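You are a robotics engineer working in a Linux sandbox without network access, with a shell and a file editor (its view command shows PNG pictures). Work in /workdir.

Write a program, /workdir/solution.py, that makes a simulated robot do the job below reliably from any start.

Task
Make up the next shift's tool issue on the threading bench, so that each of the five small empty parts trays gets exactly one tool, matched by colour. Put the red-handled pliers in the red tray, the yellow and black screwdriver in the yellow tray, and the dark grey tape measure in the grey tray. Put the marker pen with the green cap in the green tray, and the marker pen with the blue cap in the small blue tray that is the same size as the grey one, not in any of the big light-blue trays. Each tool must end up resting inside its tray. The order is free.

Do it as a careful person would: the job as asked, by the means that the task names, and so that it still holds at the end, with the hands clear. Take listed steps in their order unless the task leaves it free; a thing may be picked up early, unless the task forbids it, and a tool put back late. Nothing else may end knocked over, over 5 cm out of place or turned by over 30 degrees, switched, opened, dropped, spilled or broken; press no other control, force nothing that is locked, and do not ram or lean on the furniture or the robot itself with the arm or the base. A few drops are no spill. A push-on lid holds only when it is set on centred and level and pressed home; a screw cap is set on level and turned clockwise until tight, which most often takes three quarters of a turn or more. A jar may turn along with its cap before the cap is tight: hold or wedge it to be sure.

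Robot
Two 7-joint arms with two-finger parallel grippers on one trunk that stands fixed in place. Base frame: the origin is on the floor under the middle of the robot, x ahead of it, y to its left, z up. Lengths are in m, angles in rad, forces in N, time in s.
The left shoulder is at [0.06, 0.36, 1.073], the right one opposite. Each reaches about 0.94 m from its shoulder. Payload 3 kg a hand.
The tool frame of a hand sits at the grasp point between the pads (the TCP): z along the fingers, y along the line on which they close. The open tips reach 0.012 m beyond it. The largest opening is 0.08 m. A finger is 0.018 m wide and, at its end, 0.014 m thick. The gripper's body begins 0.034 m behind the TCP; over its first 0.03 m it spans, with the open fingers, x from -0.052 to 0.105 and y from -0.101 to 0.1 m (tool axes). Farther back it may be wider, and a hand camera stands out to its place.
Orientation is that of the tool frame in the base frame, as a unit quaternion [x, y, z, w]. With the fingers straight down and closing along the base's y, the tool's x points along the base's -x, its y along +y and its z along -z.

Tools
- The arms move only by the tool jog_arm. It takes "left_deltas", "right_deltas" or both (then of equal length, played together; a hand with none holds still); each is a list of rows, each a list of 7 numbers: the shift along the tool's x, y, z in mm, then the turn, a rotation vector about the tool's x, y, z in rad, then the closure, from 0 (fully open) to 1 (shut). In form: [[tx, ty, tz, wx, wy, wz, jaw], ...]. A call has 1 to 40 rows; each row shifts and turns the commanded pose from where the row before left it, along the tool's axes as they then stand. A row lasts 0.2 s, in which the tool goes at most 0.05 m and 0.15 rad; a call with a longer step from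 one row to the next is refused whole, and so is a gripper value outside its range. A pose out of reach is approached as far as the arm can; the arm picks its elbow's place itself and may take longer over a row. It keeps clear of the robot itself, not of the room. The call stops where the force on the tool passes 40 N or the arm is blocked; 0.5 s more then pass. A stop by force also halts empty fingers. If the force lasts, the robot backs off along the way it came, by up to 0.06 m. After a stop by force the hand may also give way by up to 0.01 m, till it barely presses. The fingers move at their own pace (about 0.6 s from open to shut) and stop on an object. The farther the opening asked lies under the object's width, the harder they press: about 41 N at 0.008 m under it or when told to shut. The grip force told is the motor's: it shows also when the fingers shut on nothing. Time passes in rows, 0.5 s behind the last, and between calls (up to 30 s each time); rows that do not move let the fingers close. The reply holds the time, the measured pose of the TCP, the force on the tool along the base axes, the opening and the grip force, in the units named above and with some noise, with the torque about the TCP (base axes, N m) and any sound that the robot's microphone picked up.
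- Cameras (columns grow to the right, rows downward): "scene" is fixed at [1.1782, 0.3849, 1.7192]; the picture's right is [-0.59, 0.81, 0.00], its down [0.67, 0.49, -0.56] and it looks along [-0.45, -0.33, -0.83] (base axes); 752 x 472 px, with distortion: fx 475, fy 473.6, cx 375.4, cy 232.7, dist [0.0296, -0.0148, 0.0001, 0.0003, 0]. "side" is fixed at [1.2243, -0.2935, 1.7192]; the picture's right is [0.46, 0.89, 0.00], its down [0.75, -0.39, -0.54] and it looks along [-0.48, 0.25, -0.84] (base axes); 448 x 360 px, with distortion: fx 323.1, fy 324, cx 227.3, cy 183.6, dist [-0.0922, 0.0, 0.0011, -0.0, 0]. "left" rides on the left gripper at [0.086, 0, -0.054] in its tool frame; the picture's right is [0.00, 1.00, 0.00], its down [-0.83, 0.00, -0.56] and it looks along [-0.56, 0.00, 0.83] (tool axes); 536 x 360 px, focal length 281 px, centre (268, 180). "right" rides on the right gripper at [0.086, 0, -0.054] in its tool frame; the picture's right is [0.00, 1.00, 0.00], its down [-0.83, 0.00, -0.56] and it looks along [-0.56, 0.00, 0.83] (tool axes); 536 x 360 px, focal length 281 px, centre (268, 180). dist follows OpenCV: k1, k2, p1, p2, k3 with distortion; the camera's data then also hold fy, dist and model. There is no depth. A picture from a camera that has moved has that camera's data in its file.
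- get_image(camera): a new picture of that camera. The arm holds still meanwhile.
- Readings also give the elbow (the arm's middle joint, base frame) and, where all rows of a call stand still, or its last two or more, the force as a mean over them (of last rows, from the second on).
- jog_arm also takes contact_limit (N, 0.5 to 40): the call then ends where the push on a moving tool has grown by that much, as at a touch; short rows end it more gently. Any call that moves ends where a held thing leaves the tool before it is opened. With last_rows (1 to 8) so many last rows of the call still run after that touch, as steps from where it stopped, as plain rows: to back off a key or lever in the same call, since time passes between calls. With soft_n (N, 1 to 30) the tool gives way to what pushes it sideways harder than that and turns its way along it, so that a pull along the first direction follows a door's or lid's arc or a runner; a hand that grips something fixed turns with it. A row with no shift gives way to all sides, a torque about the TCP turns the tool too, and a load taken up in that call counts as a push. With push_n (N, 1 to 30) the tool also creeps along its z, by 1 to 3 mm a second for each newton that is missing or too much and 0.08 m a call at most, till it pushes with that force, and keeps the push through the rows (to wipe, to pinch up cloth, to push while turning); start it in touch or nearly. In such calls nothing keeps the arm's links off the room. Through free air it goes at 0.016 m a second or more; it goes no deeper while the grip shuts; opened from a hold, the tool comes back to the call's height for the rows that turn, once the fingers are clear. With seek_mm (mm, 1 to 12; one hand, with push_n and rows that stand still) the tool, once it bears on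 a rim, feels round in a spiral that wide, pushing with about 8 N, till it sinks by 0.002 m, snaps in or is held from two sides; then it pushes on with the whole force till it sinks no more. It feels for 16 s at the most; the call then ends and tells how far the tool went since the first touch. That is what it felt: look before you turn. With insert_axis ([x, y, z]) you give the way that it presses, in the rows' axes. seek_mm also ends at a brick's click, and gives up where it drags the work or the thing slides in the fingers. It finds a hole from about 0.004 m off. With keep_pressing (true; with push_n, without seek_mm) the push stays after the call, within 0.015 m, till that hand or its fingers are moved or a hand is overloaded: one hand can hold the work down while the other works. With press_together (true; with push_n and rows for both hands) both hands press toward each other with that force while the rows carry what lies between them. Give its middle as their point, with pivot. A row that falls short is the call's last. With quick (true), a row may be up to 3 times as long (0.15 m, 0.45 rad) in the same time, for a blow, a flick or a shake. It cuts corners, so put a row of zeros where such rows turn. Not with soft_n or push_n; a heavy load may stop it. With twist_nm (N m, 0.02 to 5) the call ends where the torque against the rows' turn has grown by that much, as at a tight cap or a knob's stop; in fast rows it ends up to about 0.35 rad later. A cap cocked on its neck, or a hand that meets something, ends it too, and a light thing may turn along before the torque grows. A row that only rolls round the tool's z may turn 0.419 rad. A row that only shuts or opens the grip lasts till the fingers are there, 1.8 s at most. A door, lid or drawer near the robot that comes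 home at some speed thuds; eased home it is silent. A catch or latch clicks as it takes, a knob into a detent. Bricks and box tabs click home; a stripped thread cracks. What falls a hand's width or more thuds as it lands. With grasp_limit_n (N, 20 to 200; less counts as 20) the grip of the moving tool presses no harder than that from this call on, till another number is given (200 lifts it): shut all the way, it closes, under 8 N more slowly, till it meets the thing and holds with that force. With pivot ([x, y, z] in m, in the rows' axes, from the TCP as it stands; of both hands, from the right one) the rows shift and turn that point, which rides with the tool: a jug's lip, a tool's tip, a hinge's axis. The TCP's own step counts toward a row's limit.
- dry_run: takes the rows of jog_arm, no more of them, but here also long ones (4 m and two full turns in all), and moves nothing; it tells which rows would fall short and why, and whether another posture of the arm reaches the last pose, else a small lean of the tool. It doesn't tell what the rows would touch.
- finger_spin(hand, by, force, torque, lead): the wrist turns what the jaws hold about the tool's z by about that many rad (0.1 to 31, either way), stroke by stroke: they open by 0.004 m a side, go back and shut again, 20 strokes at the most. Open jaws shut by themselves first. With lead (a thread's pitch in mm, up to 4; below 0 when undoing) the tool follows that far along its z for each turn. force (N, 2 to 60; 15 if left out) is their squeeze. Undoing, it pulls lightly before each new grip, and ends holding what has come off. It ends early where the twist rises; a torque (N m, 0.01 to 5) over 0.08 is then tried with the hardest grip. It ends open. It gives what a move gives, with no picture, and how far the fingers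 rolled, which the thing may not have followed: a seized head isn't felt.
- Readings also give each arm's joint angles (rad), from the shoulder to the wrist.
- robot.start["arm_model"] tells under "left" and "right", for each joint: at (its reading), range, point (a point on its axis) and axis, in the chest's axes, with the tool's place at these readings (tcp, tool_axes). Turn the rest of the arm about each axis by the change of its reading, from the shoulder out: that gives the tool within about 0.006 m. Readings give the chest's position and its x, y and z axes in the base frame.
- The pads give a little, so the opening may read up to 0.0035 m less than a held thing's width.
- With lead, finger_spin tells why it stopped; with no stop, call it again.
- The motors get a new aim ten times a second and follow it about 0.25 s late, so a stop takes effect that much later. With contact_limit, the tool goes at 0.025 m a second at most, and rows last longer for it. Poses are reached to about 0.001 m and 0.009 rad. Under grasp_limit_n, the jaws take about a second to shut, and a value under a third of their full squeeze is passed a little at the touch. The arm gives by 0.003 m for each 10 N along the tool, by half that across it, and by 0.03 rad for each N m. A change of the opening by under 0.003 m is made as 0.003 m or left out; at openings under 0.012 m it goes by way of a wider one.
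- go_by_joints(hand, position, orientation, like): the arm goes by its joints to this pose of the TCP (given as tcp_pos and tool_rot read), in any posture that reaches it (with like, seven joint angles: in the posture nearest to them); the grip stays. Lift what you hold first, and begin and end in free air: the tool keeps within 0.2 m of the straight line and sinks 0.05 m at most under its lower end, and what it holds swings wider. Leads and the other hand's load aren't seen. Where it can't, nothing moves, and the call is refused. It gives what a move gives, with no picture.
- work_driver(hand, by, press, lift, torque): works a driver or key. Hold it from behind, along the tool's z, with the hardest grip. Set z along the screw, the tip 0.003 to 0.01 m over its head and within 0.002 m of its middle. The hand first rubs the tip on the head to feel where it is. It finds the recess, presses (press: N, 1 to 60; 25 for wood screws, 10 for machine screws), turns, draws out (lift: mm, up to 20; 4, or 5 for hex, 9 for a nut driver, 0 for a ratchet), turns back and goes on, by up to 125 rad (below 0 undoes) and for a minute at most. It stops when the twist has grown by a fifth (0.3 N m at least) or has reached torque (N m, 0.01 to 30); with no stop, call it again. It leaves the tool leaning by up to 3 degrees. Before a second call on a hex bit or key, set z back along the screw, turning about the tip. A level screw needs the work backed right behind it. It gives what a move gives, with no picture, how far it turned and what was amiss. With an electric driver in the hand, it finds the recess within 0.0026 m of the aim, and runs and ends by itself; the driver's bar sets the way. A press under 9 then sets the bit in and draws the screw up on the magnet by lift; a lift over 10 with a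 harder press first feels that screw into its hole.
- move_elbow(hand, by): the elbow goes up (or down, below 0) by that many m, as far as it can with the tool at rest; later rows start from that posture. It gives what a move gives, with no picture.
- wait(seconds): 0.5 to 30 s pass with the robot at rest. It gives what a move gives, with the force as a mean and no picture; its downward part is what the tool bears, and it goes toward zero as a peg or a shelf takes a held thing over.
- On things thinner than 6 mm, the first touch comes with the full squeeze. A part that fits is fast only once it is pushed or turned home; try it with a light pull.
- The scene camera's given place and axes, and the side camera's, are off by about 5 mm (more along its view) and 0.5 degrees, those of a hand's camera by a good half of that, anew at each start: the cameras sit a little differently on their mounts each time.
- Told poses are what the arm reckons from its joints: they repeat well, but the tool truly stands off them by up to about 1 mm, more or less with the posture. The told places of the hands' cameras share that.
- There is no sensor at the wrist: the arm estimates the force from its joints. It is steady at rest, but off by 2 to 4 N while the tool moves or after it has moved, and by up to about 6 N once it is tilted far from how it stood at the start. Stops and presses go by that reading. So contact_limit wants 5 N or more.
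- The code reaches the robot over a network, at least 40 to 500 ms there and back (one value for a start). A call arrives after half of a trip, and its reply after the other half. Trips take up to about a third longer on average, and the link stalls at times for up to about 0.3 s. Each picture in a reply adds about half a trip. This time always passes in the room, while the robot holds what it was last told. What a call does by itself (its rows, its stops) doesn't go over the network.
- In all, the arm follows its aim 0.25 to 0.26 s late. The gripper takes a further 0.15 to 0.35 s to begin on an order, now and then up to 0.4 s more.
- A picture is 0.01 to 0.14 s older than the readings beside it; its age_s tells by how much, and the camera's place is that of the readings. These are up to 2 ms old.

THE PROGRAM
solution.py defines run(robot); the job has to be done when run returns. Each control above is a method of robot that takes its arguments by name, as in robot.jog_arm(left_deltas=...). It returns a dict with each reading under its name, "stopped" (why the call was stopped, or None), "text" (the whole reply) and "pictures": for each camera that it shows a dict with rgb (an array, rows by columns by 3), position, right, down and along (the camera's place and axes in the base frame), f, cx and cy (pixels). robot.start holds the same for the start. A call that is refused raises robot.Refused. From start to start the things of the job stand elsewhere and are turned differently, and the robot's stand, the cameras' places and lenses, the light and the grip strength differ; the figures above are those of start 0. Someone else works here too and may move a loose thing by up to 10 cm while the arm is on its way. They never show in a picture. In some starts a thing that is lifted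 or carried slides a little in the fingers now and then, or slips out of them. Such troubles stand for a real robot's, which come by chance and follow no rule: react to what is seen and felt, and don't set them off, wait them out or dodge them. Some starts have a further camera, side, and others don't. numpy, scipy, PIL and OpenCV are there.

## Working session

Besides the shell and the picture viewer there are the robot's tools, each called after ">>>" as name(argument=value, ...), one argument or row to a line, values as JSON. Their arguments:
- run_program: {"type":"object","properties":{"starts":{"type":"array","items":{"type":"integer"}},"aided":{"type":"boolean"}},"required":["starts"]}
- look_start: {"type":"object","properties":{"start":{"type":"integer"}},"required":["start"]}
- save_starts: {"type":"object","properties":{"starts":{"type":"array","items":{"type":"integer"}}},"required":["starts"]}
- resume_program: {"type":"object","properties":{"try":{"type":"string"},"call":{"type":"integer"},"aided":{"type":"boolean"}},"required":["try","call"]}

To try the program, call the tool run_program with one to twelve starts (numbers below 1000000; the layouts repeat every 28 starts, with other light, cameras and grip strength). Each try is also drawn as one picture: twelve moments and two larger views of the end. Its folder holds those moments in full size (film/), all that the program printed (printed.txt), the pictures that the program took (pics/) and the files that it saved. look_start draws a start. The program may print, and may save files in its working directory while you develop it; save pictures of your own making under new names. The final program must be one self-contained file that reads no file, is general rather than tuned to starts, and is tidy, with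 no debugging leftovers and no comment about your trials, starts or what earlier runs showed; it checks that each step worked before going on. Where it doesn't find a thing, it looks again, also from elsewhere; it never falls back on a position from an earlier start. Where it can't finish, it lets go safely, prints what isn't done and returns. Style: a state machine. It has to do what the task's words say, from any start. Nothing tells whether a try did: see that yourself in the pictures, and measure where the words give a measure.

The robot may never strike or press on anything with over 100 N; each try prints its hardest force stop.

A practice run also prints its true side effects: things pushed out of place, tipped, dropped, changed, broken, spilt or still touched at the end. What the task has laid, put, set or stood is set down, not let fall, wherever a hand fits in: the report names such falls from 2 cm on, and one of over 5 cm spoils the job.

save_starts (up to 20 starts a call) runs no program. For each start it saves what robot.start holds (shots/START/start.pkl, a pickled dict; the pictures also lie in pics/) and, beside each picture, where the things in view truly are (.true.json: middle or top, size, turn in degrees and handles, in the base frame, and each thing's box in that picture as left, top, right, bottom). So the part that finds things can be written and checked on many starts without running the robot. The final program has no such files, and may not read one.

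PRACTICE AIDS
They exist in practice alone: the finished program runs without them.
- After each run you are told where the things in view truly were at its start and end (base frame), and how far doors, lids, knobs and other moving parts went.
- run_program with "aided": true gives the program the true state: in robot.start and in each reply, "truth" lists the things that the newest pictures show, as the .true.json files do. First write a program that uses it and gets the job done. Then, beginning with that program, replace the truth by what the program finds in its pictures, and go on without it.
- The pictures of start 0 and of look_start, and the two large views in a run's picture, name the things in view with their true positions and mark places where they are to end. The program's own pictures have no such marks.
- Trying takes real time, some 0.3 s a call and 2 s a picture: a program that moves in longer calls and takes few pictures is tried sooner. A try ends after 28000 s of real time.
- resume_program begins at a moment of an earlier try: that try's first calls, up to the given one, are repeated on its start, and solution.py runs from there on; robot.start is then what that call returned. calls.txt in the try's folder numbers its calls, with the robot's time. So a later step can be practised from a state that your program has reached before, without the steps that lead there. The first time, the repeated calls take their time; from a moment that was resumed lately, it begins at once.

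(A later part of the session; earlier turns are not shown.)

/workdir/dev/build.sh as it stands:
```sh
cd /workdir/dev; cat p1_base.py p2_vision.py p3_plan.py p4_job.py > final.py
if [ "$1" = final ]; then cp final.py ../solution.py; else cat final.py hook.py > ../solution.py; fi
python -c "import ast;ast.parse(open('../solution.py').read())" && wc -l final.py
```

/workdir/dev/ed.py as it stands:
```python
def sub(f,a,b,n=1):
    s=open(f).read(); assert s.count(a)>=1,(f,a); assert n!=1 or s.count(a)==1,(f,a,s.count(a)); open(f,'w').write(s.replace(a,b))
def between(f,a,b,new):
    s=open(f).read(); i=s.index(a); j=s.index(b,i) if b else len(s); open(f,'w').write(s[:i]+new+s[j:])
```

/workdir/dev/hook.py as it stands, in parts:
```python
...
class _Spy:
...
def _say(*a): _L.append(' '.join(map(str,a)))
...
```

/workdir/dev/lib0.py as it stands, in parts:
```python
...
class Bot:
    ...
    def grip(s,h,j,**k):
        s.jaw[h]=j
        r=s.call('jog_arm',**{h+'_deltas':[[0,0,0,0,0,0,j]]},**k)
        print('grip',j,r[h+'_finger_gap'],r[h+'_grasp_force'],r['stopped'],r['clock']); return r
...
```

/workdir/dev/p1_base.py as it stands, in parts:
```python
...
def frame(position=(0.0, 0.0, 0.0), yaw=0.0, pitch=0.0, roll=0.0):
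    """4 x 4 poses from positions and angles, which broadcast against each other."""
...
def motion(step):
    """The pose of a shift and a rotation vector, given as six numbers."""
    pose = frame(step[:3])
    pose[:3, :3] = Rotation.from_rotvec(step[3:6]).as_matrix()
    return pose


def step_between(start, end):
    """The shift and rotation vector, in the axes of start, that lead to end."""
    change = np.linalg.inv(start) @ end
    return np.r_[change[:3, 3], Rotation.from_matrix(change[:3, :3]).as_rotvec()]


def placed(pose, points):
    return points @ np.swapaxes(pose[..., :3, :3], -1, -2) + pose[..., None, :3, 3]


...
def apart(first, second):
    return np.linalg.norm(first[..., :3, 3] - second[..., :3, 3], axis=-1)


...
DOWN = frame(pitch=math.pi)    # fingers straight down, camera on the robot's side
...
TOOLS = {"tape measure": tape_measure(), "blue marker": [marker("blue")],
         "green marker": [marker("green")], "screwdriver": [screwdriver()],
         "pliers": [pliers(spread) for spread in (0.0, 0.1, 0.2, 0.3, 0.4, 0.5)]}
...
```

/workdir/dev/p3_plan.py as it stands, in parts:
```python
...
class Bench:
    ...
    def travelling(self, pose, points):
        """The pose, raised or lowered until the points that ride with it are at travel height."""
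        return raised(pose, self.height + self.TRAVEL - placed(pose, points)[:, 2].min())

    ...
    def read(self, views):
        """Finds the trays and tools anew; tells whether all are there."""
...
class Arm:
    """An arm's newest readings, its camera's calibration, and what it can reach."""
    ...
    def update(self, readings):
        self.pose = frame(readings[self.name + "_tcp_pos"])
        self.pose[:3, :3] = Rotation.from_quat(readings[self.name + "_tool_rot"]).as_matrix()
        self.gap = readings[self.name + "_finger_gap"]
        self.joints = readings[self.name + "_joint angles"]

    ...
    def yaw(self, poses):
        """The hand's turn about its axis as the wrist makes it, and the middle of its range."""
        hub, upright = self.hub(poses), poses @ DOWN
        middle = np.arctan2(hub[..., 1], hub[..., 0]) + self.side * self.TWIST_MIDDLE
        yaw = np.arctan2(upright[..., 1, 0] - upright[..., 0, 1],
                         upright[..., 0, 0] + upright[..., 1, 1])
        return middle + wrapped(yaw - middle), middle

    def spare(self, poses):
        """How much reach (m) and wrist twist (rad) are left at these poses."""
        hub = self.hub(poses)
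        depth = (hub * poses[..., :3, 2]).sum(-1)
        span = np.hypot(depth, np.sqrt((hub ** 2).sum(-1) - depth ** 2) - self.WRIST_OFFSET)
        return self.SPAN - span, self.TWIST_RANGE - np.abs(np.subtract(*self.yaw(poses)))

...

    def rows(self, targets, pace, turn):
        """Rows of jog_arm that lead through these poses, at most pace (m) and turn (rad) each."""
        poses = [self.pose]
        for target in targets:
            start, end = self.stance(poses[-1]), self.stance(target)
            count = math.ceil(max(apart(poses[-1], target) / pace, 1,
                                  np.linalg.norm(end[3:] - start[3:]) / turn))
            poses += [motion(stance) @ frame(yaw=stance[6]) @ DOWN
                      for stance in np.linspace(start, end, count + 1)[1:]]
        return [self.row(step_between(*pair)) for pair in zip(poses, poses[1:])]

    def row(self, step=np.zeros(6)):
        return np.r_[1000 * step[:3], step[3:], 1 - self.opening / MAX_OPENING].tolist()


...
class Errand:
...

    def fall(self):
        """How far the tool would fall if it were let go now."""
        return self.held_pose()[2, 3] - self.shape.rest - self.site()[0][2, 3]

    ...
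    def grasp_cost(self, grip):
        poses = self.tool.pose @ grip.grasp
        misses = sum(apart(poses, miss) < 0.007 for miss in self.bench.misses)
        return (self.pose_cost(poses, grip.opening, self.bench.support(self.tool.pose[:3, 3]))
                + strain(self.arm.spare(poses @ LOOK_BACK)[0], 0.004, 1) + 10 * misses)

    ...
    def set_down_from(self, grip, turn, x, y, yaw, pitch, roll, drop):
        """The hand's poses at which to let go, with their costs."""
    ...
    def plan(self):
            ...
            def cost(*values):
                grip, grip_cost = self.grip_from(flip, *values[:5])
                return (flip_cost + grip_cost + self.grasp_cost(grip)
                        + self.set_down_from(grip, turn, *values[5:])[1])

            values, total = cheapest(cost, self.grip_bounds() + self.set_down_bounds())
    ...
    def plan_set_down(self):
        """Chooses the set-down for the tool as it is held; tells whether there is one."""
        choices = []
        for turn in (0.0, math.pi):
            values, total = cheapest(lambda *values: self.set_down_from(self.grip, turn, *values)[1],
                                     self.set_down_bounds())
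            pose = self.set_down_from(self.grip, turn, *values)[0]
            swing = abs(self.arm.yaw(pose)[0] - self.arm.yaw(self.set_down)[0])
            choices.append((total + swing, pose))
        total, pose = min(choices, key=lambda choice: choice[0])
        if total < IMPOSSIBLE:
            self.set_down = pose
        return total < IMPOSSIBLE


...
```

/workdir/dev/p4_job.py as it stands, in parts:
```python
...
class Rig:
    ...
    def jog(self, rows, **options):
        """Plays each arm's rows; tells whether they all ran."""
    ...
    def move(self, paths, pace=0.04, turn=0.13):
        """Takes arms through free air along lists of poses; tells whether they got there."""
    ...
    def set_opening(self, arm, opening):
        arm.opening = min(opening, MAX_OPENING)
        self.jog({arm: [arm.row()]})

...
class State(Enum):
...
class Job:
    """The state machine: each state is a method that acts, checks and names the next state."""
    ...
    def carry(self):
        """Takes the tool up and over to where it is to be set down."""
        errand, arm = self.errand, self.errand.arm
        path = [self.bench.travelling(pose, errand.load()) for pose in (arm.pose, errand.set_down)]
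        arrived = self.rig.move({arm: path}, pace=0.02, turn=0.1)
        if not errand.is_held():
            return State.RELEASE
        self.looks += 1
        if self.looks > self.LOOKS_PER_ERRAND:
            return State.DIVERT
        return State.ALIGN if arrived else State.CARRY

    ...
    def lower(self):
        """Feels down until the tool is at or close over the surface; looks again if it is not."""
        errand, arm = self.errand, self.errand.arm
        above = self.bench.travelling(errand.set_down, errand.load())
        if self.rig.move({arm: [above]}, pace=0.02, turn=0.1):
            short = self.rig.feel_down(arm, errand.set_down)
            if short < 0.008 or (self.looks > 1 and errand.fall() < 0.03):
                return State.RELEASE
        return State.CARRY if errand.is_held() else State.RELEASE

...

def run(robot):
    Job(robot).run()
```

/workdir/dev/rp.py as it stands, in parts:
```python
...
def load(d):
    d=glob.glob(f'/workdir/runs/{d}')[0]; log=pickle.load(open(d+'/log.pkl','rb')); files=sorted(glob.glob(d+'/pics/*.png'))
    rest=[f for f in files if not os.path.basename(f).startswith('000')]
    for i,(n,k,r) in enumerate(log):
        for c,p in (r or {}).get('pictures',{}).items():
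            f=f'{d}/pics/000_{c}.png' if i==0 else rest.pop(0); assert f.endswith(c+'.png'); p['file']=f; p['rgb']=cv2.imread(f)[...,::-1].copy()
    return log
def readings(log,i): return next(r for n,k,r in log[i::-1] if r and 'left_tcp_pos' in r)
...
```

View /workdir/runs/015_start108/film.png

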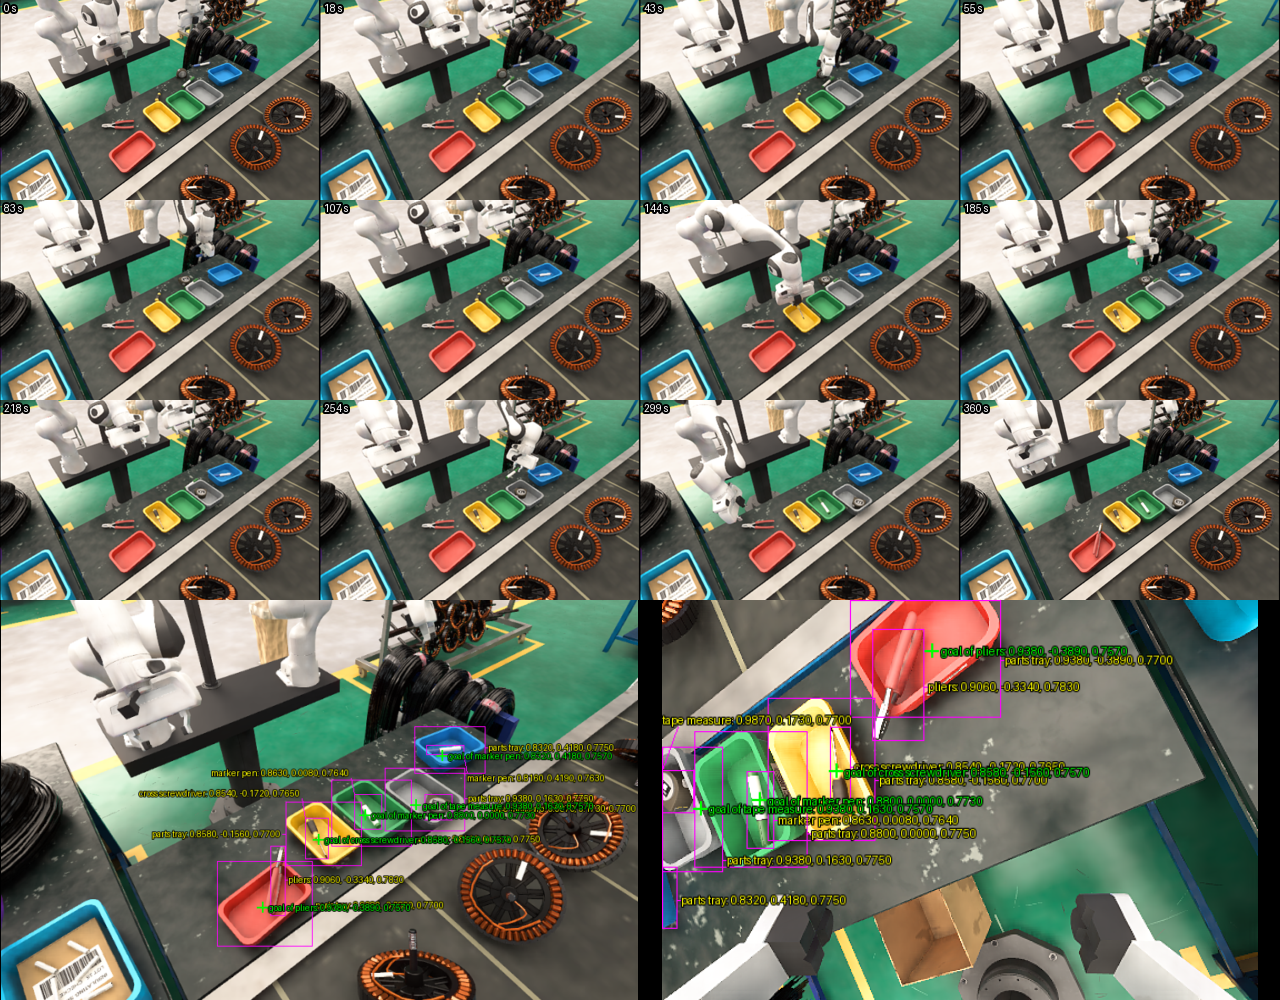

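```bash
cd /workdir/runs/015_start108; sed -n 95,115p calls.txt | cut -c1-200; ls pics | sed -n '1,200p' | tr '\n' ' '; python - <<'E'
import pickle,numpy as np
L=pickle.load(open('log.pkl','rb'))
for i in range(95,113):
    n,k,r=L[i]
    if r: print(i,n,len(k.get('left_deltas',[])),r['clock'],np.round(r['left_tcp_pos'],3),r['left_wrist_force'],r['left_finger_gap'],np.round(r['left_joint angles'],2),(r['stopped'] or '')[:50])
print(L[106][2]['text'][:1500]); print(L[105][2]['text'][:600])
E
cat /workdir/dev/rp.py; cat /workdir/dev/mont.py
```

```text
95 221.9 s get_image
96 222.3 s get_image
97 240.1 s jog_arm
98 240.4 s get_image
99 241.9 s jog_arm
100 246.7 s jog_arm
101 249.5 s jog_arm
102 250.9 s jog_arm
103 251.2 s get_image
104 253.9 s jog_arm
105 262.7 s jog_arm
106 265.7 s jog_arm
107 266.0 s get_image
108 267.9 s jog_arm
109 272.5 s jog_arm
110 275.3 s jog_arm
111 277.1 s jog_arm
112 279.1 s jog_arm
113 282.5 s jog_arm
114 282.8 s get_image
115 283.2 s get_image
000_left.json 000_left.png 000_right.json 000_right.png 000_scene.json 000_scene.png 000_side.json 000_side.png 002_left.json 002_left.png 003_right.json 003_right.png 006_left.json 006_left.png 007_right.json 007_right.png 009_left.json 009_left.png 010_right.json 010_right.png 013_left.json 013_left.png 014_right.json 014_right.png 017_left.json 017_left.png 018_right.json 018_right.png 020_left.json 020_left.png 021_right.json 021_right.png 024_left.json 024_left.png 031_left.json 031_left.png 036_left.json 036_left.png 037_right.json 037_right.png 040_left.json 040_left.png 041_right.json 041_right.png 044_left.json 044_left.png 050_left.json 050_left.png 054_left.json 054_left.png 064_left.json 064_left.png 065_right.json 065_right.png 067_left.json 067_left.png 068_right.json 068_right.png 071_right.json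 071_right.png 077_right.json 077_right.png 081_right.json 081_right.png 090_left.json 090_left.png 091_right.json 091_right.png 093_left.json 093_left.png 094_right.json 094_right.png 097_left.json 097_left.png 103_left.json 103_left.png 106_left.json 106_left.png 115_left.json 115_left.png 116_right.json 116_right.png 118_left.json 118_left.png 119_right.json 119_right.png 122_left.json 122_left.png 127_left.json 127_left.png 132_left.json 132_left.png 141_left.json 141_left.png 142_right.json 142_right.png 144_left.json 144_left.png 145_right.json 145_right.png 148_right.json 148_right.png 153_right.json 153_right.png 159_left.json 159_left.png 160_right.json 160_right.png 162_left.json 162_left.png 163_right.json 163_right.png 167_left.json 167_left.png 168_right.json 168_right.png 170_left.json 170_left.png 171_right.json 171_right.png 173_left.json 173_left.png 174_right.json 174_right.png 176_left.json 176_left.png 177_right.json 177_right.png import pickle,glob,sys,time,os
exec(open('/workdir/dev/final.py').read())
np.set_printoptions(precision=4,suppress=True,linewidth=160)
def load(d):
    d=glob.glob(f'/workdir/runs/{d}')[0]; log=pickle.load(open(d+'/log.pkl','rb')); files=sorted(glob.glob(d+'/pics/*.png'))
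    rest=[f for f in files if not os.path.basename(f).startswith('000')]
    for i,(n,k,r) in enumerate(log):
        for c,p in (r or {}).get('pictures',{}).items():
            f=f'{d}/pics/000_{c}.png' if i==0 else rest.pop(0); assert f.endswith(c+'.png'); p['file']=f; p['rgb']=cv2.imread(f)[...,::-1].copy()
    return log
def readings(log,i): return next(r for n,k,r in log[i::-1] if r and 'left_tcp_pos' in r)
class Rec:
    """views of a logged run, with the mounts calibrated as the program does"""
    def __init__(s,d):
        s.log=load(d); s.arms={h:Arm(h,x,s.log[0][2]) for h,x in(('left',1),('right',-1))}; hs=[]; s.height=.75
        s.pics=[i for i,(n,k,r) in enumerate(s.log) if r and r.get('pictures')]
        for h,a in s.arms.items():
            vs=[s.view(i,h) for i in s.pics if h in s.log[i][2]['pictures'] and i<=12]
            a.mount,z=calibrate(vs,a.side); a.gains=vs[-1].gains; hs.append(z)
        s.height=np.mean(hs)
    def view(s,i,h=None):
        P=s.log[i][2]['pictures']; h=h or list(P)[0]
        if h not in s.arms: return View(P[h],s.height)
        a=s.arms[h]; a.update(readings(s.log,i)); v=View(P[h],s.height,a.gains); v.correct(a.mount); v.hide_fingers(a.pose,a.gap); v.arm=a; return v
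    def survey(s,i,n=4):
        b=Bench(); b.height=s.height; vs=[s.view(j) for j in [j for j in s.pics if j<=i][-n:]]; b.read(vs); return b,vs
    def truth(s,i,key):
        for n,k,r in s.log[i::-1]:
            t=[t for t in (r or {}).get('truth',[]) if key in t['name']]
            if t: return t
def draw(v,things,sc=1.0,gain=1.0):
    im=np.clip(v.image*gain*(0.6+0.4*v.clear[...,None]),0,255).astype(np.uint8)[...,::-1]
    im=cv2.resize(im,None,fx=sc,fy=sc,interpolation=cv2.INTER_CUBIC)
    for th in things:
        if th is None: continue
        for m,_,px in v.silhouettes(th.shape,th.pose):
            cv2.polylines(im,[np.round(((px+.5)*sc-.5)*16).astype(np.int32)],True,(255,0,255),1,cv2.LINE_AA,4)
    return im
def grid(ims,cols,out='/workdir/v/a.png'):
    ims=[cv2.resize(i,ims[0].shape[1::-1]) for i in ims]
    while len(ims)%cols: ims.append(ims[0]*0)
    cv2.imwrite(out,np.vstack([np.hstack(ims[j:j+cols]) for j in range(0,len(ims),cols)]))
def show(t): return f"{t.pose[0,3]:.3f},{t.pose[1,3]:.3f},{math.degrees(heading(t.pose)):.0f} {t.colour:.2f}/{t.edges:.2f}" if t else 'None'
import sys,cv2,numpy as np
out=sys.argv[1]; cols=int(sys.argv[2]); sc=float(sys.argv[3]); fs=sys.argv[4:]
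ims=[]
for f in fs:
    im=cv2.imread(f)
    if ims: im=cv2.resize(im,ims[0].shape[1::-1],interpolation=cv2.INTER_CUBIC if sc>=1 else cv2.INTER_AREA)
    else: im=cv2.resize(im,None,fx=sc,fy=sc,interpolation=cv2.INTER_CUBIC if sc>=1 else cv2.INTER_AREA)
    cv2.putText(im,f.split('/')[-1][:-4],(3,14),0,.5,(0,255,255),1); ims.append(im)
while len(ims)%cols: ims.append(ims[0]*0)
cv2.imwrite(out,np.vstack([np.hstack(ims[j:j+cols]) for j in range(0,len(ims),cols)]))Traceback (most recent call last):
  File "<stdin>", line 5, in <module>
KeyError: 'clock'
```

```bash
cd /workdir/runs/015_start108; python - <<'E'
import pickle,numpy as np
L=pickle.load(open('log.pkl','rb'))
for i in range(95,117):
    n,k,r=L[i]
    if r and 'clock' in r: print(i,n,len(k.get('left_deltas',[])),r['clock'],np.round(r['left_tcp_pos'],3),r['left_wrist_force'],r['left_finger_gap'],np.round(r['left_joint angles'],2),(r['stopped'] or '')[:50])
    elif r: print(i,n,[(t['name'],t.get('middle')) for t in r.get('truth',[]) if 'tape' in t['name'] or (t.get('middle') and abs(t['middle'][1]-.16)<.02)])
print(L[106][2]['text'][:1500]); print(L[105][2]['text'][:900])
E
python /workdir/dev/mont.py /workdir/v/a.png 2 1.0 pics/118_left.png pics/122_left.png pics/127_left.png pics/132_left.png
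```

```text
95 get_image [('tape measure', None)]
96 get_image [('tape measure', None)]
97 jog_arm 38 240.1 [0.736 0.288 0.872] [-0.3, -1.1, -0.9] 0.0351 [ 0.25  0.66 -0.29  1.7   0.92  0.94  1.11] 
98 get_image [('tape measure', None)]
99 jog_arm 2 241.9 [0.743 0.229 0.856] [-1.1, 1.3, 0.4] 0.0351 [ 0.33  0.71 -0.27  1.66  0.95  0.89  1.16] 
100 jog_arm 20 246.7 [0.743 0.227 0.799] [-1.3, -1.0, -0.5] 0.0351 [ 0.3   0.82 -0.22  1.62  1.01  0.82  1.09] 
101 jog_arm 10 249.5 [0.742 0.228 0.768] [-0.4, -0.7, 1.9] 0.0351 [ 0.28  0.88 -0.2   1.59  1.03  0.8   1.07] 
102 jog_arm 1 250.9 [0.742 0.228 0.769] [0.2, -2.6, 0.9] 0.0174 [ 0.29  0.88 -0.21  1.59  1.02  0.81  1.08] 
103 get_image [('tape measure', None)]
104 jog_arm 8 253.9 [0.742 0.228 0.859] [-0.3, -1.4, -0.6] 0.0174 [ 0.31  0.7  -0.26  1.66  0.93  0.89  1.18] 
105 jog_arm 40 262.7 [0.811 0.058 0.868] [-0.1, 1.4, -0.3] 0.0167 [ 0.33  0.91  0.06  1.34 -0.03  0.52 -1.79] 
106 jog_arm 11 265.7 [0.83  0.01  0.871] [-1.5, 1.6, 0.0] 0.0167 [ 0.35  1.05  0.14  1.08 -0.39  0.63 -2.59] 
107 get_image [('tape measure', None)]
108 jog_arm 3 267.9 [0.824 0.019 0.864] [-1.2, 0.4, -0.5] 0.0167 [ 0.3   1.11  0.24  0.95 -0.34  0.85 -2.82] 
109 jog_arm 19 272.5 [0.823 0.017 0.808] [-1.3, 1.5, 0.1] 0.0167 [ 0.31  1.22  0.22  0.89 -0.35  0.8  -2.81] 
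110 jog_arm 10 275.3 [0.824 0.018 0.783] [-1.6, 1.5, 5.3] 0.0167 [ 0.32  1.29  0.22  0.82 -0.35  0.79 -2.82] 
111 jog_arm 1 277.1 [0.824 0.018 0.783] [-0.6, 0.8, 0.8] 0.0266 [ 0.32  1.29  0.22  0.83 -0.35  0.79 -2.82] 
112 jog_arm 5 279.1 [0.824 0.018 0.851] [-1.2, 0.1, -0.1] 0.0266 [ 0.3   1.14  0.24  0.93 -0.35  0.84 -2.81] 
113 jog_arm 9 282.5 [0.66  0.159 1.11 ] [-4.0, 2.9, 0.6] 0.0799 [ 0.24  0.    0.07  2.19 -0.65  0.34 -2.28] 
114 get_image [('tape measure', None)]
115 get_image [('tape measure', None)]
116 jog_arm 7 286.3 [0.66  0.421 1.109] [-2.6, 3.5, 0.0] 0.0799 [ 0.26 -0.09 -0.35  2.35  0.19  0.18 -3.41] 
clock: 265.7
left_tcp_pos: [0.8304, 0.0103, 0.8706]
left_tool_rot: [0.976, -0.055, 0.211, 0.019]
left_wrist_force: [-1.5, 1.6, 0.0]
left_moment: [-0.02, 0.04, -0.09]
left_finger_gap: 0.0167
left_grasp_force: 29.9
left_joint angles: [0.349, 1.051, 0.141, 1.08, -0.389, 0.628, -2.59]
left_elbow: [0.352, 0.2409, 1.1589]
right_tcp_pos: [0.6613, -0.4199, 1.1109]
right_tool_rot: [0.939, 0.001, 0.344, 0.001]
right_wrist_force: [-0.5, 2.3, 0.2]
right_moment: [-0.23, -0.5, -0.16]
right_finger_gap: 0.0799
right_grasp_force: 0.0
right_joint angles: [0.271, -0.089, -0.356, 2.344, 0.166, 0.185, -3.393]
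right_elbow: [0.1149, -0.3751, 1.3949]
left joints allow a turn about the tool's z of: [1.222, -5.236]
chest position: [-0.0001, 0.0003, 1.0729]
chest axes: [[1.0, 0.0, 0.0001], [0.0, 1.0, 0.0], [-0.0001, 0.0, 1.0]]
clock: 262.7
left_tcp_pos: [0.8113, 0.0585, 0.8678]
left_tool_rot: [0.869, 0.458, 0.113, 0.153]
left_wrist_force: [-0.1, 1.4, -0.3]
left_moment: [-0.27, 0.12, -0.13]
left_finger_gap: 0.0167
left_grasp_force: 30.4
left_joint angles: [0.333, 0.908, 0.059, 1.34, -0.03, 0.515, -1.787]
left_elbow: [0.3411, 0.257, 1.203]
right_tcp_pos: [0.6613, -0.42, 1.1108]
right_tool_rot: [0.939, 0.001, 0.344, 0.001]
right_wrist_force: [-0.7, 1.9, 0.1]
right_moment: [-0.17, -0.53, -0.11]
right_finger_gap: 0.0799
right_grasp_force: 0.0
right_joint angles: [0.271, -0.091, -0.356, 2.346, 0.166, 0.185, -3.393]
right_elbow: [0.1149, -0.3751, 1.3949]
left joints allow a turn about the tool's z of: [2.269, -4.363]
chest position: [-0.0, 0.0003, 1.0729]
chest axes: [[1.0, 0.0001, 0.0], [-0.0001, 1.0, -0.0001], [0.0, 0.0001, 1.0]]
```

View /workdir/v/a.png

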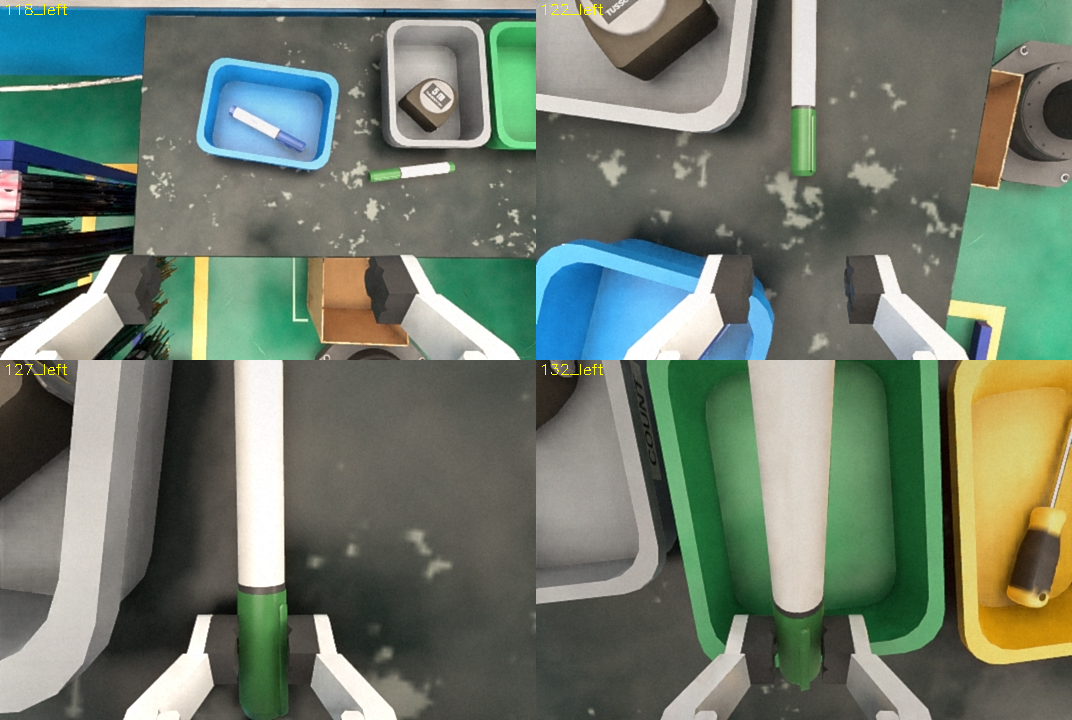

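```bash
cd /workdir/runs/015_start108; python - <<'E'
import pickle,numpy as np
L=pickle.load(open('log.pkl','rb'))
print(L[98][2]['truth'][0])
for i in (95,96,98,103,107,114,115):
    n,k,r=L[i]
    print(i,[(t['name'][:5],[v for kk,v in t.items() if 'midd' in kk or 'pos' in kk]) for t in r.get('truth',[])])
E
```

```text
{'name': 'pliers', 'centre': [0.74, -0.364, 0.758], 'size': [0.173, 0.04, 0.016], 'yaw': -123.0, 'tilt': 1, 'foot_top_z': [0.748, 0.767], 'handles': [[0.769, -0.334, 0.757]]}
95 [('plier', []), ('parts', []), ('cross', []), ('parts', []), ('marke', []), ('parts', []), ('tape ', []), ('parts', []), ('marke', []), ('parts', [])]
96 [('plier', []), ('parts', []), ('cross', []), ('parts', []), ('marke', []), ('parts', []), ('tape ', []), ('parts', []), ('marke', []), ('parts', [])]
98 [('plier', []), ('parts', []), ('cross', []), ('parts', []), ('marke', []), ('parts', []), ('tape ', []), ('parts', []), ('marke', []), ('parts', [])]
103 [('plier', []), ('parts', []), ('cross', []), ('parts', []), ('marke', []), ('parts', []), ('tape ', []), ('parts', []), ('marke', []), ('parts', [])]
107 [('plier', []), ('parts', []), ('cross', []), ('parts', []), ('marke', []), ('parts', []), ('tape ', []), ('parts', []), ('marke', []), ('parts', [])]
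114 [('plier', []), ('parts', []), ('cross', []), ('parts', []), ('marke', []), ('parts', []), ('tape ', []), ('parts', []), ('marke', []), ('parts', [])]
115 [('plier', []), ('parts', []), ('cross', []), ('parts', []), ('marke', []), ('parts', []), ('tape ', []), ('parts', []), ('marke', []), ('parts', [])]
```

```bash
cd /workdir/runs/015_start108; python - <<'E'
import pickle,numpy as np
L=pickle.load(open('log.pkl','rb'))
for i in (96,98,103,107,114):
    n,k,r=L[i]
    print(i,[(t['name'][:5],t['centre'],t['yaw'],t['tilt']) for t in r.get('truth',[])[4:8]])
print(np.round(L[105][1]['left_deltas'][:3],3))
E
cd /workdir/runs; for s in 5 9 110 111 112 113 114 116; do echo == $s; grep -E "STOP|REFUS|CHOOSE>AP|GRASP>|ALIGN>|LOWER>" 015_start$s/trace.txt | cut -c1-170 | sed 's/; the commanded.*//' | head -0; done; grep -hE "GRASP>SURVEY" -B2 015_start*/trace.txt | cut -c1-190
```

```text
96 [('marke', [0.748, 0.187, 0.76], 97.0, 126), ('parts', [0.88, 0.0, 0.775], 0.0, 0), ('tape ', [0.861, 0.156, 0.77], -136.0, 90), ('parts', [0.882, 0.16, 0.775], 0.0, 0)]
98 [('marke', [0.748, 0.187, 0.76], 97.0, 126), ('parts', [0.88, 0.0, 0.775], 0.0, 0), ('tape ', [0.861, 0.156, 0.77], -136.0, 90), ('parts', [0.882, 0.16, 0.775], 0.0, 0)]
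103 [('marke', [0.748, 0.187, 0.76], 98.0, 126), ('parts', [0.88, 0.0, 0.775], 0.0, 0), ('tape ', [0.861, 0.156, 0.77], -136.0, 90), ('parts', [0.882, 0.16, 0.775], 0.0, 0)]
107 [('marke', [0.867, 0.007, 0.877], 174.0, 90), ('parts', [0.88, 0.0, 0.775], 0.0, 0), ('tape ', [0.987, 0.173, 0.77], -154.0, 90), ('parts', [0.938, 0.163, 0.775], 0.0, 0)]
114 [('marke', [0.863, 0.008, 0.764], 166.0, 90), ('parts', [0.88, 0.0, 0.775], 0.0, 0), ('tape ', [0.987, 0.173, 0.77], -154.0, 90), ('parts', [0.938, 0.163, 0.775], 0.0, 0)]
[[ 0.075  0.    -0.129  0.    -0.    -0.     1.   ]
 [ 4.013 -1.22   2.112  0.007 -0.009  0.101  1.   ]
 [ 3.889 -1.605  2.087  0.006 -0.009  0.101  1.   ]]
== 5
== 9
== 110
== 111
== 112
== 113
== 114
== 116
[39 72s] CHOOSE>APPROACH blue marker left cost 2.0 spot None at 0.006 lean 7/2 open 0.045
[41 84s] APPROACH>GRASP 0.627,0.444,-88 0.87/1.00 d [ 0.3  1.2 -0.1]
[45 95s] GRASP>SURVEY gap 0.0449 F 0.1 off [ 0.4  0.2 86.3] bias [0. 0. 0.] moved 0
--
[39 61s] CHOOSE>APPROACH blue marker left cost 5.0 spot None at -0.041 lean 6/1 open 0.040
[41 71s] APPROACH>GRASP 0.669,0.429,-96 0.91/1.00 d [-0.5  1.1  0.3]
[47 83s] GRASP>SURVEY gap 0.0400 F 0.1 off [-0.6  0.5 88.1] bias [0. 0. 0.] moved 0
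--
[131 327s] CHOOSE>APPROACH pliers right cost 6.0 spot None at 0.011 lean 4/2 open 0.072
[133 342s] APPROACH>GRASP 0.677,-0.402,97 0.67/0.98 d [1.  1.4 0. ]
[137 354s] GRASP>SURVEY gap 0.0720 F 0.1 off [ 0.8  0.3 86.5] bias [0. 0. 0.] moved 0
--
[97 211s] CHOOSE>APPROACH pliers right cost 7.8 spot None at 0.000 lean 9/6 open 0.075
[99 223s] APPROACH>GRASP 0.660,-0.505,-69 0.70/0.99 d [1.  1.  0.1]
[105 238s] GRASP>SURVEY gap 0.0751 F 0.1 off [-0.4  0.1 86.1] bias [0. 0. 0.] moved 0
--
[39 68s] CHOOSE>APPROACH blue marker left cost 1.9 spot None at -0.026 lean 5/1 open 0.043
[41 80s] APPROACH>GRASP 0.641,0.422,-71 0.91/1.00 d [-0.2  0.1  0.2]
[45 90s] GRASP>SURVEY gap 0.0440 F 0.1 off [ 0.1 -0.  87. ] bias [0. 0. 0.] moved 0
```

```bash
cd /workdir/runs; for s in 5 110 113 114 116; do echo == $s; grep -E -B3 "^STOP" 015_start$s/trace.txt | cut -c1-150 | sed 's/; the commanded.*//' ; done; grep -A12 "TA\|tape measure left" 015_start114/trace.txt | cut -c1-170 | head -14
```

```text
== 5
[18 21s] CHOOSE>APPROACH tape measure left cost 6.9 spot None at 0.002 lean 10/10 open 0.073
[20 34s] APPROACH>GRASP 0.752,0.399,85 0.67/0.95 d [ 0.6  1.8 -0.8]
[25 42s] GRASP>LIFT gap 0.0317 F 35.1 off [-0.1  0.4  0.2] bias [0.7 1.8 6.1] moved 0
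STOP 26 stopped in row 8 (left hand): the held thing left the tool
== 110
[103 218s] CHOOSE>APPROACH pliers right cost 19.8 spot None at 0.007 lean 12/27 open 0.072
[105 229s] APPROACH>GRASP 0.703,-0.427,26 0.67/1.00 d [0.  0.1 0.1]
[110 240s] GRASP>LIFT gap 0.0472 F 32.9 off [0.  0.6 0.3] bias [ 1.4 -0.1  0.2] moved 0
STOP 111 stopped in row 8 (right hand): the held thing left the tool
--
[118 253s] CHOOSE>APPROACH pliers right cost 20.0 spot None at -0.003 lean 26/26 open 0.073
[120 266s] APPROACH>GRASP 0.720,-0.421,32 0.67/1.00 d [-0.1  0.7  0.1]
[125 277s] GRASP>LIFT gap 0.0482 F 32.9 off [ 0.8  0.8 -0.3] bias [0. 0. 0.] moved 1
STOP 126 stopped in row 7 (right hand): the held thing left the tool
== 113
[61 110s] CHOOSE>APPROACH green marker right cost 6.7 spot None at 0.057 lean 25/19 open 0.041
[64 121s] APPROACH>GRASP 0.672,0.031,-173 0.89/1.00 d [ 1.2 -0.6 -0.3]
[69 130s] GRASP>LIFT gap 0.0192 F 28.0 off [ 0.8 -0.3  0.3] bias [-0.8  4.1  2.1] moved 0
STOP 70 stopped in row 9 (right hand): the held thing left the tool
== 114
[44 91s] CHOOSE>APPROACH blue marker left cost 2.8 spot None at -0.042 lean 10/5 open 0.041
[46 103s] APPROACH>GRASP 0.639,0.589,72 0.92/1.00 d [0.7 0.3 0.7]
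[51 115s] GRASP>LIFT gap 0.0159 F 29.7 off [-0.5  0.5  0.9] bias [ 0.8  3.1 -2. ] moved 1
STOP 52 stopped in row 12 (left hand): the held thing left the tool
--
[124 305s] CHOOSE>APPROACH blue marker left cost 2.7 spot None at -0.028 lean 13/8 open 0.044
[126 325s] APPROACH>GRASP 0.711,0.581,71 0.91/1.00 d [ 0.6 -0.2  0.1]
[131 337s] GRASP>LIFT gap 0.0156 F 29.8 off [0.2 0.5 1.3] bias [ 1.4  2.6 -1.7] moved 1
STOP 132 stopped in row 5 (left hand): the held thing left the tool
--
[140 350s] CHOOSE>APPROACH blue marker left cost 2.9 spot None at -0.027 lean 12/9 open 0.040
[142 370s] APPROACH>GRASP 0.709,0.579,71 0.90/1.00 d [ 0.3 -0.3  0.4]
[147 382s] GRASP>LIFT gap 0.0159 F 29.6 off [-0.3  0.1  0.2] bias [ 2.1  2.5 -1.6] moved 0
STOP 148 stopped in row 7 (left hand): the held thing left the tool
--
[157 399s] CHOOSE>APPROACH blue marker left cost 3.0 spot None at -0.027 lean 11/7 open 0.036
[159 421s] APPROACH>GRASP 0.708,0.572,71 0.88/1.00 d [-0.2 -0.4  0.3]
[164 433s] GRASP>LIFT gap 0.0159 F 30.1 off [ 0.3 -0.   0.3] bias [-4.6  1.9  0.8] moved 0
STOP 165 stopped in row 8 (left hand): the held thing left the tool
== 116
[39 76s] CHOOSE>APPROACH blue marker left cost 3.1 spot None at -0.040 lean 2/0 open 0.041
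[41 91s] APPROACH>GRASP 0.834,0.508,64 0.89/1.00 d [ 0.1 -1.9  0.2]
[46 102s] GRASP>LIFT gap 0.0158 F 35.0 off [-0.1  0.  -0. ] bias [-5.3 -0.5  3.3] moved 0
STOP 47 stopped in row 8 (left hand): the held thing left the tool
--
[98 232s] CHOOSE>APPROACH pliers right cost 5.1 spot None at 0.011 lean 4/1 open 0.076
[100 250s] APPROACH>GRASP 0.625,-0.402,97 0.77/0.99 d [ 1.5  1.  -0.3]
[105 262s] GRASP>LIFT gap 0.0473 F 35.0 off [ 0.1 -0.6  0. ] bias [-1.5 -0.4 -1.4] moved 0
STOP 106 stopped in row 9 (right hand): the held thing left the tool
--
[114 280s] CHOOSE>APPROACH blue marker left cost 3.1 spot None at -0.040 lean 1/0 open 0.044
[116 296s] APPROACH>GRASP 0.833,0.508,64 0.89/1.00 d [ 0.1 -2.1  0.2]
[121 307s] GRASP>LIFT gap 0.0157 F 35.2 off [ 0.3 -0.3  0.5] bias [-4.7 -0.8  3.4] moved 1
STOP 122 stopped in row 7 (left hand): the held thing left the tool
[18 24s] CHOOSE>APPROACH tape measure left cost 0.3 spot None at -0.002 lean 9/9 open 0.073
[20 40s] APPROACH>GRASP 0.645,0.252,44 0.67/0.94 d [-0.1  0.1 -1.7]
[25 50s] GRASP>LIFT gap 0.0321 F 30.1 off [-0.4  0.2 -0.5] bias [ 1.8 -2.6 -2.1] moved 1
[26 54s] LIFT>CARRY 
[27 56s] CARRY>ALIGN gap 0.0321
[28 56s] ALIGN>LOWER hold [ 0.  0.  0.  0. -0.  0.] tray 0.879,0.210,0 0.77/1.00 d [0.3 0.1] fall 0
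[31 66s] LOWER>CARRY off [ 0.8 -0.2 13.3] touch
[32 68s] CARRY>ALIGN gap 0.0321
[33 68s] ALIGN>LOWER hold [ 0.  0.  0.  0. -0.  0.] tray 0.879,0.210,0 0.76/1.00 d [ 0.1 -0.1] fall 0
[36 78s] LOWER>RELEASE off [ 0.4 -0.2 13.3] touch
[38 81s] RELEASE>SURVEY 
[44 91s] SURVEY>CHOOSE re 0.862,-0.287,12 0.74/0.99 | ye 0.879,-0.111,0 0.93/0.98 | gr 0.879,0.049,0 0.82/0.99 | gr 0.879,0.210,0 0.70/1.00 | bl 0.888,0.412,54 0.75/1.00 
[44 91s] CHOOSE>APPROACH blue marker left cost 2.8 spot None at -0.042 lean 10/5 open 0.041
```

```bash
cd /workdir/runs; python - <<'E'
import pickle,numpy as np
for s,c,h in ((111,45,'left'),(112,47,'left'),(116,137,'right'),(5,105,'right'),(9,45,'left')):
    L=pickle.load(open(f'015_start{s}/log.pkl','rb')); print('==',s)
    for i in range(c-5,c+1):
        n,k,r=L[i]
        if r and 'clock' in r: print(i,n,len(k.get(h+'_deltas',[])),r['clock'],np.round(r[h+'_tcp_pos'],4),r[h+'_wrist_force'],r[h+'_finger_gap'],(r['stopped'] or '')[:150])
        elif r: print(i,n,[(t['name'][:5],t['centre'],t['yaw']) for t in r.get('truth',[]) if t['name'][:5] in('marke','plier')])
    n,k,r=L[c+2]; print([(t['name'][:5],t['centre'],t['yaw']) for t in r.get('truth',[]) if t['name'][:5] in('marke','plier')])
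E
```

```text
== 111
40 jog_arm 14 83.7 [0.6276 0.4234 0.8855] [-0.2, 0.5, 0.9] 0.0449 
41 get_image [('plier', [0.707, -0.448, 0.758], -30.0), ('marke', [0.724, 0.036, 0.759], 80.0), ('marke', [0.627, 0.444, 0.759], -88.0)]
42 jog_arm 1 85.2 [0.6267 0.4379 0.8524] [0.3, 1.1, 0.6] 0.0449 
43 jog_arm 19 90.5 [0.6279 0.4384 0.7943] [0.3, 1.3, 2.2] 0.0449 
44 jog_arm 10 92.8 [0.6277 0.438  0.7796] [0.0, 1.5, 1.0] 0.0449 stopped in row 8 (left hand): the force on the tool changed by as much as was asked; the commanded pose now lies on the row's line, as far along as th
45 jog_arm 5 94.6 [0.6278 0.4382 0.8518] [-1.0, 1.4, -0.3] 0.0449 
[('plier', [0.707, -0.448, 0.758], -30.0), ('marke', [0.724, 0.036, 0.759], 80.0), ('marke', [0.661, 0.404, 0.758], -82.0)]
== 112
42 jog_arm 1 71.9 [0.6716 0.4705 0.8555] [1.8, -1.3, -2.9] 0.04 
43 jog_arm 20 76.5 [0.6721 0.4696 0.7975] [-0.3, -0.6, -0.2] 0.04 
44 jog_arm 10 79.1 [0.6723 0.47   0.7683] [-0.5, -0.4, 1.0] 0.04 
45 jog_arm 1 80.5 [0.6723 0.4701 0.7682] [0.0, -0.8, 1.0] 0.0 
46 jog_arm 1 81.7 [0.6723 0.4701 0.7682] [-0.2, -0.7, 0.9] 0.04 
47 jog_arm 6 83.4 [0.6716 0.4707 0.8561] [2.3, -0.3, -2.3] 0.04 
[('plier', [0.763, -0.432, 0.758], 15.0), ('marke', [0.664, 0.032, 0.759], -74.0), ('marke', [0.713, 0.516, 0.758], -86.0)]
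== 116
132 jog_arm 36 341.8 [ 0.675  -0.3853  0.8851] [-0.9, -0.8, -0.6] 0.072 
133 get_image [('plier', [0.685, -0.403, 0.758], 97.0), ('marke', [0.879, 0.01, 0.763], 172.0), ('marke', [0.835, 0.507, 0.759], 64.0)]
134 jog_arm 1 343.7 [ 0.6759 -0.392   0.8525] [-0.3, 1.1, 0.6] 0.072 
135 jog_arm 19 348.4 [ 0.6764 -0.3914  0.7952] [0.2, -0.5, 0.4] 0.072 
136 jog_arm 10 351.4 [ 0.6756 -0.3908  0.7728] [0.3, -0.2, 1.2] 0.072 stopped in row 10 (right hand): the force on the tool changed by as much as was asked; the commanded pose now lies on the row's line, as far along as 
137 jog_arm 6 353.5 [ 0.6762 -0.3914  0.8524] [0.2, -0.4, -1.6] 0.072 
[('plier', [0.715, -0.457, 0.758], 75.0), ('marke', [0.879, 0.01, 0.763], 172.0), ('marke', [0.835, 0.507, 0.759], 64.0)]
== 5
100 jog_arm 1 224.5 [ 0.6597 -0.5038  0.8534] [-0.8, 0.8, 0.3] 0.0749 
101 jog_arm 19 229.1 [ 0.6604 -0.5058  0.7961] [0.6, 0.7, -1.0] 0.0749 
102 jog_arm 10 232.0 [ 0.6587 -0.5055  0.7662] [0.8, 0.8, 0.3] 0.0749 
103 jog_arm 1 233.8 [ 0.6592 -0.5046  0.7661] [0.7, 1.6, -0.1] 0.0169 
104 jog_arm 1 235.5 [ 0.6597 -0.5052  0.7662] [0.6, 0.7, -0.3] 0.0751 
105 jog_arm 6 237.5 [ 0.6591 -0.5052  0.8526] [-0.4, 1.2, -2.5] 0.0751 
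[('plier', [0.636, -0.419, 0.758], -81.0), ('marke', [0.87, 0.062, 0.762], -1.0), ('marke', [0.88, 0.371, 0.763], -162.0)]
== 9
40 jog_arm 16 79.8 [0.6282 0.4563 0.8855] [-0.7, 1.3, -0.4] 0.044 
41 get_image [('plier', [0.711, -0.515, 0.758], 44.0), ('marke', [0.717, 0.198, 0.759], -100.0), ('marke', [0.639, 0.421, 0.759], -71.0)]
42 jog_arm 1 81.1 [0.6328 0.4456 0.8517] [-1.6, 1.2, -0.7] 0.044 
43 jog_arm 19 85.7 [0.6321 0.4465 0.7964] [-1.3, 2.7, -1.1] 0.044 
44 jog_arm 11 88.5 [0.6324 0.446  0.7738] [-1.4, 2.2, -2.8] 0.044 stopped in row 10 (left hand): the force on the tool changed by as much as was asked; the commanded pose now lies on the row's line, as far along as t
45 jog_arm 6 90.4 [0.6327 0.4464 0.8528] [0.2, 1.1, -2.4] 0.044 
[('plier', [0.711, -0.515, 0.758], 44.0), ('marke', [0.717, 0.198, 0.759], -100.0), ('marke', [0.661, 0.491, 0.76], -66.0)]
```

```bash
cd /workdir/dev; cat ed.py; cat > d8.py <<'E'
exec(open('/workdir/dev/rp.py').read())
# lowest point of hand+tool along each logged carry
for d in sorted(glob.glob('/workdir/runs/'+sys.argv[1])):
    L=pickle.load(open(d+'/log.pkl','rb')); S=pickle.load(open(d+'/states.pkl','rb')); out=[]
    for prev,s in zip(S,S[1:]):
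        if s[1]!='CARRY': continue
        e=s[3]; a=Arm(e['arm'],1 if e['arm']=='left' else -1,L[0][2]); a.update(readings(L,prev[0])); P=a.pose
        pts=placed(np.linalg.inv(e['hold']),TOOLS[e['name']][0].points); low=9
        for i in range(prev[0]+1,s[0]+1):
            for r in L[i][1].get(e['arm']+'_deltas',[]):
                P=P@motion(np.r_[np.array(r[:3])/1000,r[3:6]]); low=min(low,placed(P,pts)[:,2].min())
        out.append(f"{e['name'][:2]} {1000*(low-.75):.0f}")
    print(d[-12:],out)
E
python d8.py '015_*'
```

```text
def sub(f,a,b,n=1):
    s=open(f).read(); assert s.count(a)>=1,(f,a); assert n!=1 or s.count(a)==1,(f,a,s.count(a)); open(f,'w').write(s.replace(a,b))
def between(f,a,b,new):
    s=open(f).read(); i=s.index(a); j=s.index(b,i) if b else len(s); open(f,'w').write(s[:i]+new+s[j:])
015_start101 ['ta 89', 'bl 87', 'gr 90', 'sc 87', 'pl 82']
015_start108 ['bl 90', 'sc 88', 'ta 75', 'gr 18', 'pl 90']
015_start110 ['ta 89', 'bl 90', 'sc 90', 'gr 90', 'pl 89']
015_start111 ['ta 87', 'sc 89', 'pl 74', 'bl 89', 'gr 86']
015_start112 ['ta 91', 'gr 87', 'sc 91', 'bl 86', 'pl 83']
015_start113 ['ta 89', 'bl 89', 'sc 89', 'pl 89', 'gr 89']
015_start114 ['ta 89', 'ta 35', 'gr 88', 'sc 90', 'pl 87', 'bl 88']
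015_start116 ['ta 87', 'sc 87', 'gr 84', 'bl 89', 'pl 90']
015_start117 ['ta 89', 'bl 90', 'gr 85', 'sc 85', 'pl 90']
015_start118 ['ta 86', 'bl 90', 'gr 86', 'sc 90', 'pl 87']
s/015_start5 ['bl 90', 'gr 85', 'sc 83', 'ta 89', 'pl 88']
s/015_start9 ['ta 88', 'sc 90', 'bl 90', 'gr 36', 'pl 71']
```

```bash
cd /workdir/dev; python - <<'E'
from ed import *
between('p3_plan.py','    def rows(self, targets, pace, turn):','    def row(self, step',
'''    def way(self, start, end, pace, turn):
        """The poses after start on the way to end, at most pace (m) and turn (rad) apart."""
        first, last = self.stance(start), self.stance(end)
        count = math.ceil(max(apart(start, end) / pace, np.linalg.norm((last - first)[3:]) / turn, 1))
        return [motion(stance) @ frame(yaw=stance[6]) @ DOWN
                for stance in np.linspace(first, last, count + 1)[1:]]

    def rows(self, targets, pace, turn):
        """Rows of jog_arm that lead through these poses."""
        poses = [self.pose]
        for target in targets:
            poses += self.way(poses[-1], target, pace, turn)
        return [self.row(step_between(*pair)) for pair in zip(poses, poses[1:])]

''')
sub('p3_plan.py','''    def fall(self):
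''','''    def way_over(self):
        """Poses to above the set-down; hand and tool keep at travel height in each of them."""
        arm = self.arm
        return [self.bench.travelling(pose, self.load())
                for pose in (arm.pose, *arm.way(arm.pose, self.set_down, 0.1, 0.29))]

    def fall(self):
''')
sub('p3_plan.py','''                return (flip_cost + grip_cost + self.grasp_cost(grip)
                        + self.set_down_from(grip, turn, *values[5:])[1])
''','''                hand, set_down_cost = self.set_down_from(grip, turn, *values[5:])
                swing = self.arm.swing(self.tool.pose @ grip.grasp, hand)
                return flip_cost + grip_cost + self.grasp_cost(grip) + set_down_cost + 0.3 * swing
''')
sub('p3_plan.py','''            swing = abs(self.arm.yaw(pose)[0] - self.arm.yaw(self.set_down)[0])
            choices.append((total + swing, pose))
''','''            choices.append((total + self.arm.swing(self.set_down, pose), pose))
''')
sub('p3_plan.py','''    def spare(self, poses):
''','''    def swing(self, starts, ends):
        return np.abs(self.yaw(ends)[0] - self.yaw(starts)[0])

    def spare(self, poses):
''')
sub('p4_job.py','''        path = [self.bench.travelling(pose, errand.load()) for pose in (arm.pose, errand.set_down)]
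        arrived = self.rig.move({arm: path}, pace=0.02, turn=0.1)
''','''        arrived = self.rig.move({arm: errand.way_over()}, pace=0.02, turn=0.1)
''')
sub('p4_job.py','''        above = self.bench.travelling(errand.set_down, errand.load())
        if self.rig.move({arm: [above]}, pace=0.02, turn=0.1):
''','''        if self.rig.move({arm: errand.way_over()}, pace=0.02, turn=0.1):
''')
sub('hook.py','''def run(robot):
    spy=_Spy(robot); job=Job(spy);''','''DROP=0
def _dropper(job,spy):
    """test of the recovery: each tool is let go once, somewhere on its first carry"""
    rnd=np.random.default_rng(int(1e4*spy.start['left_tcp_pos'][0]+1e6*spy.start['right_tcp_pos'][2])); done=set(); carry=job.carry
    def dropping():
        e=job.errand; a=e.arm
        if e.name in done or rnd.random()>DROP: done.add(e.name); return carry()
        done.add(e.name); rows=a.rows(e.way_over(),.02,.1); k=max(1,int(len(rows)*rnd.uniform(.15,1.05)))
        job.rig.jog({a:rows[:k]}); job.rig.set_opening(a,e.grip.width+.02); job.rig.set_opening(a,0.0); _say('DROPPED',e.name,k,len(rows)); return State.RELEASE
    job.carry=dropping
def run(robot):
    spy=_Spy(robot); job=Job(spy); DROP and _dropper(job,spy);''')
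E
sed -i 's/^DROP=0/DROP=1/' hook.py; sh build.sh
```

```text
1473 final.py
```

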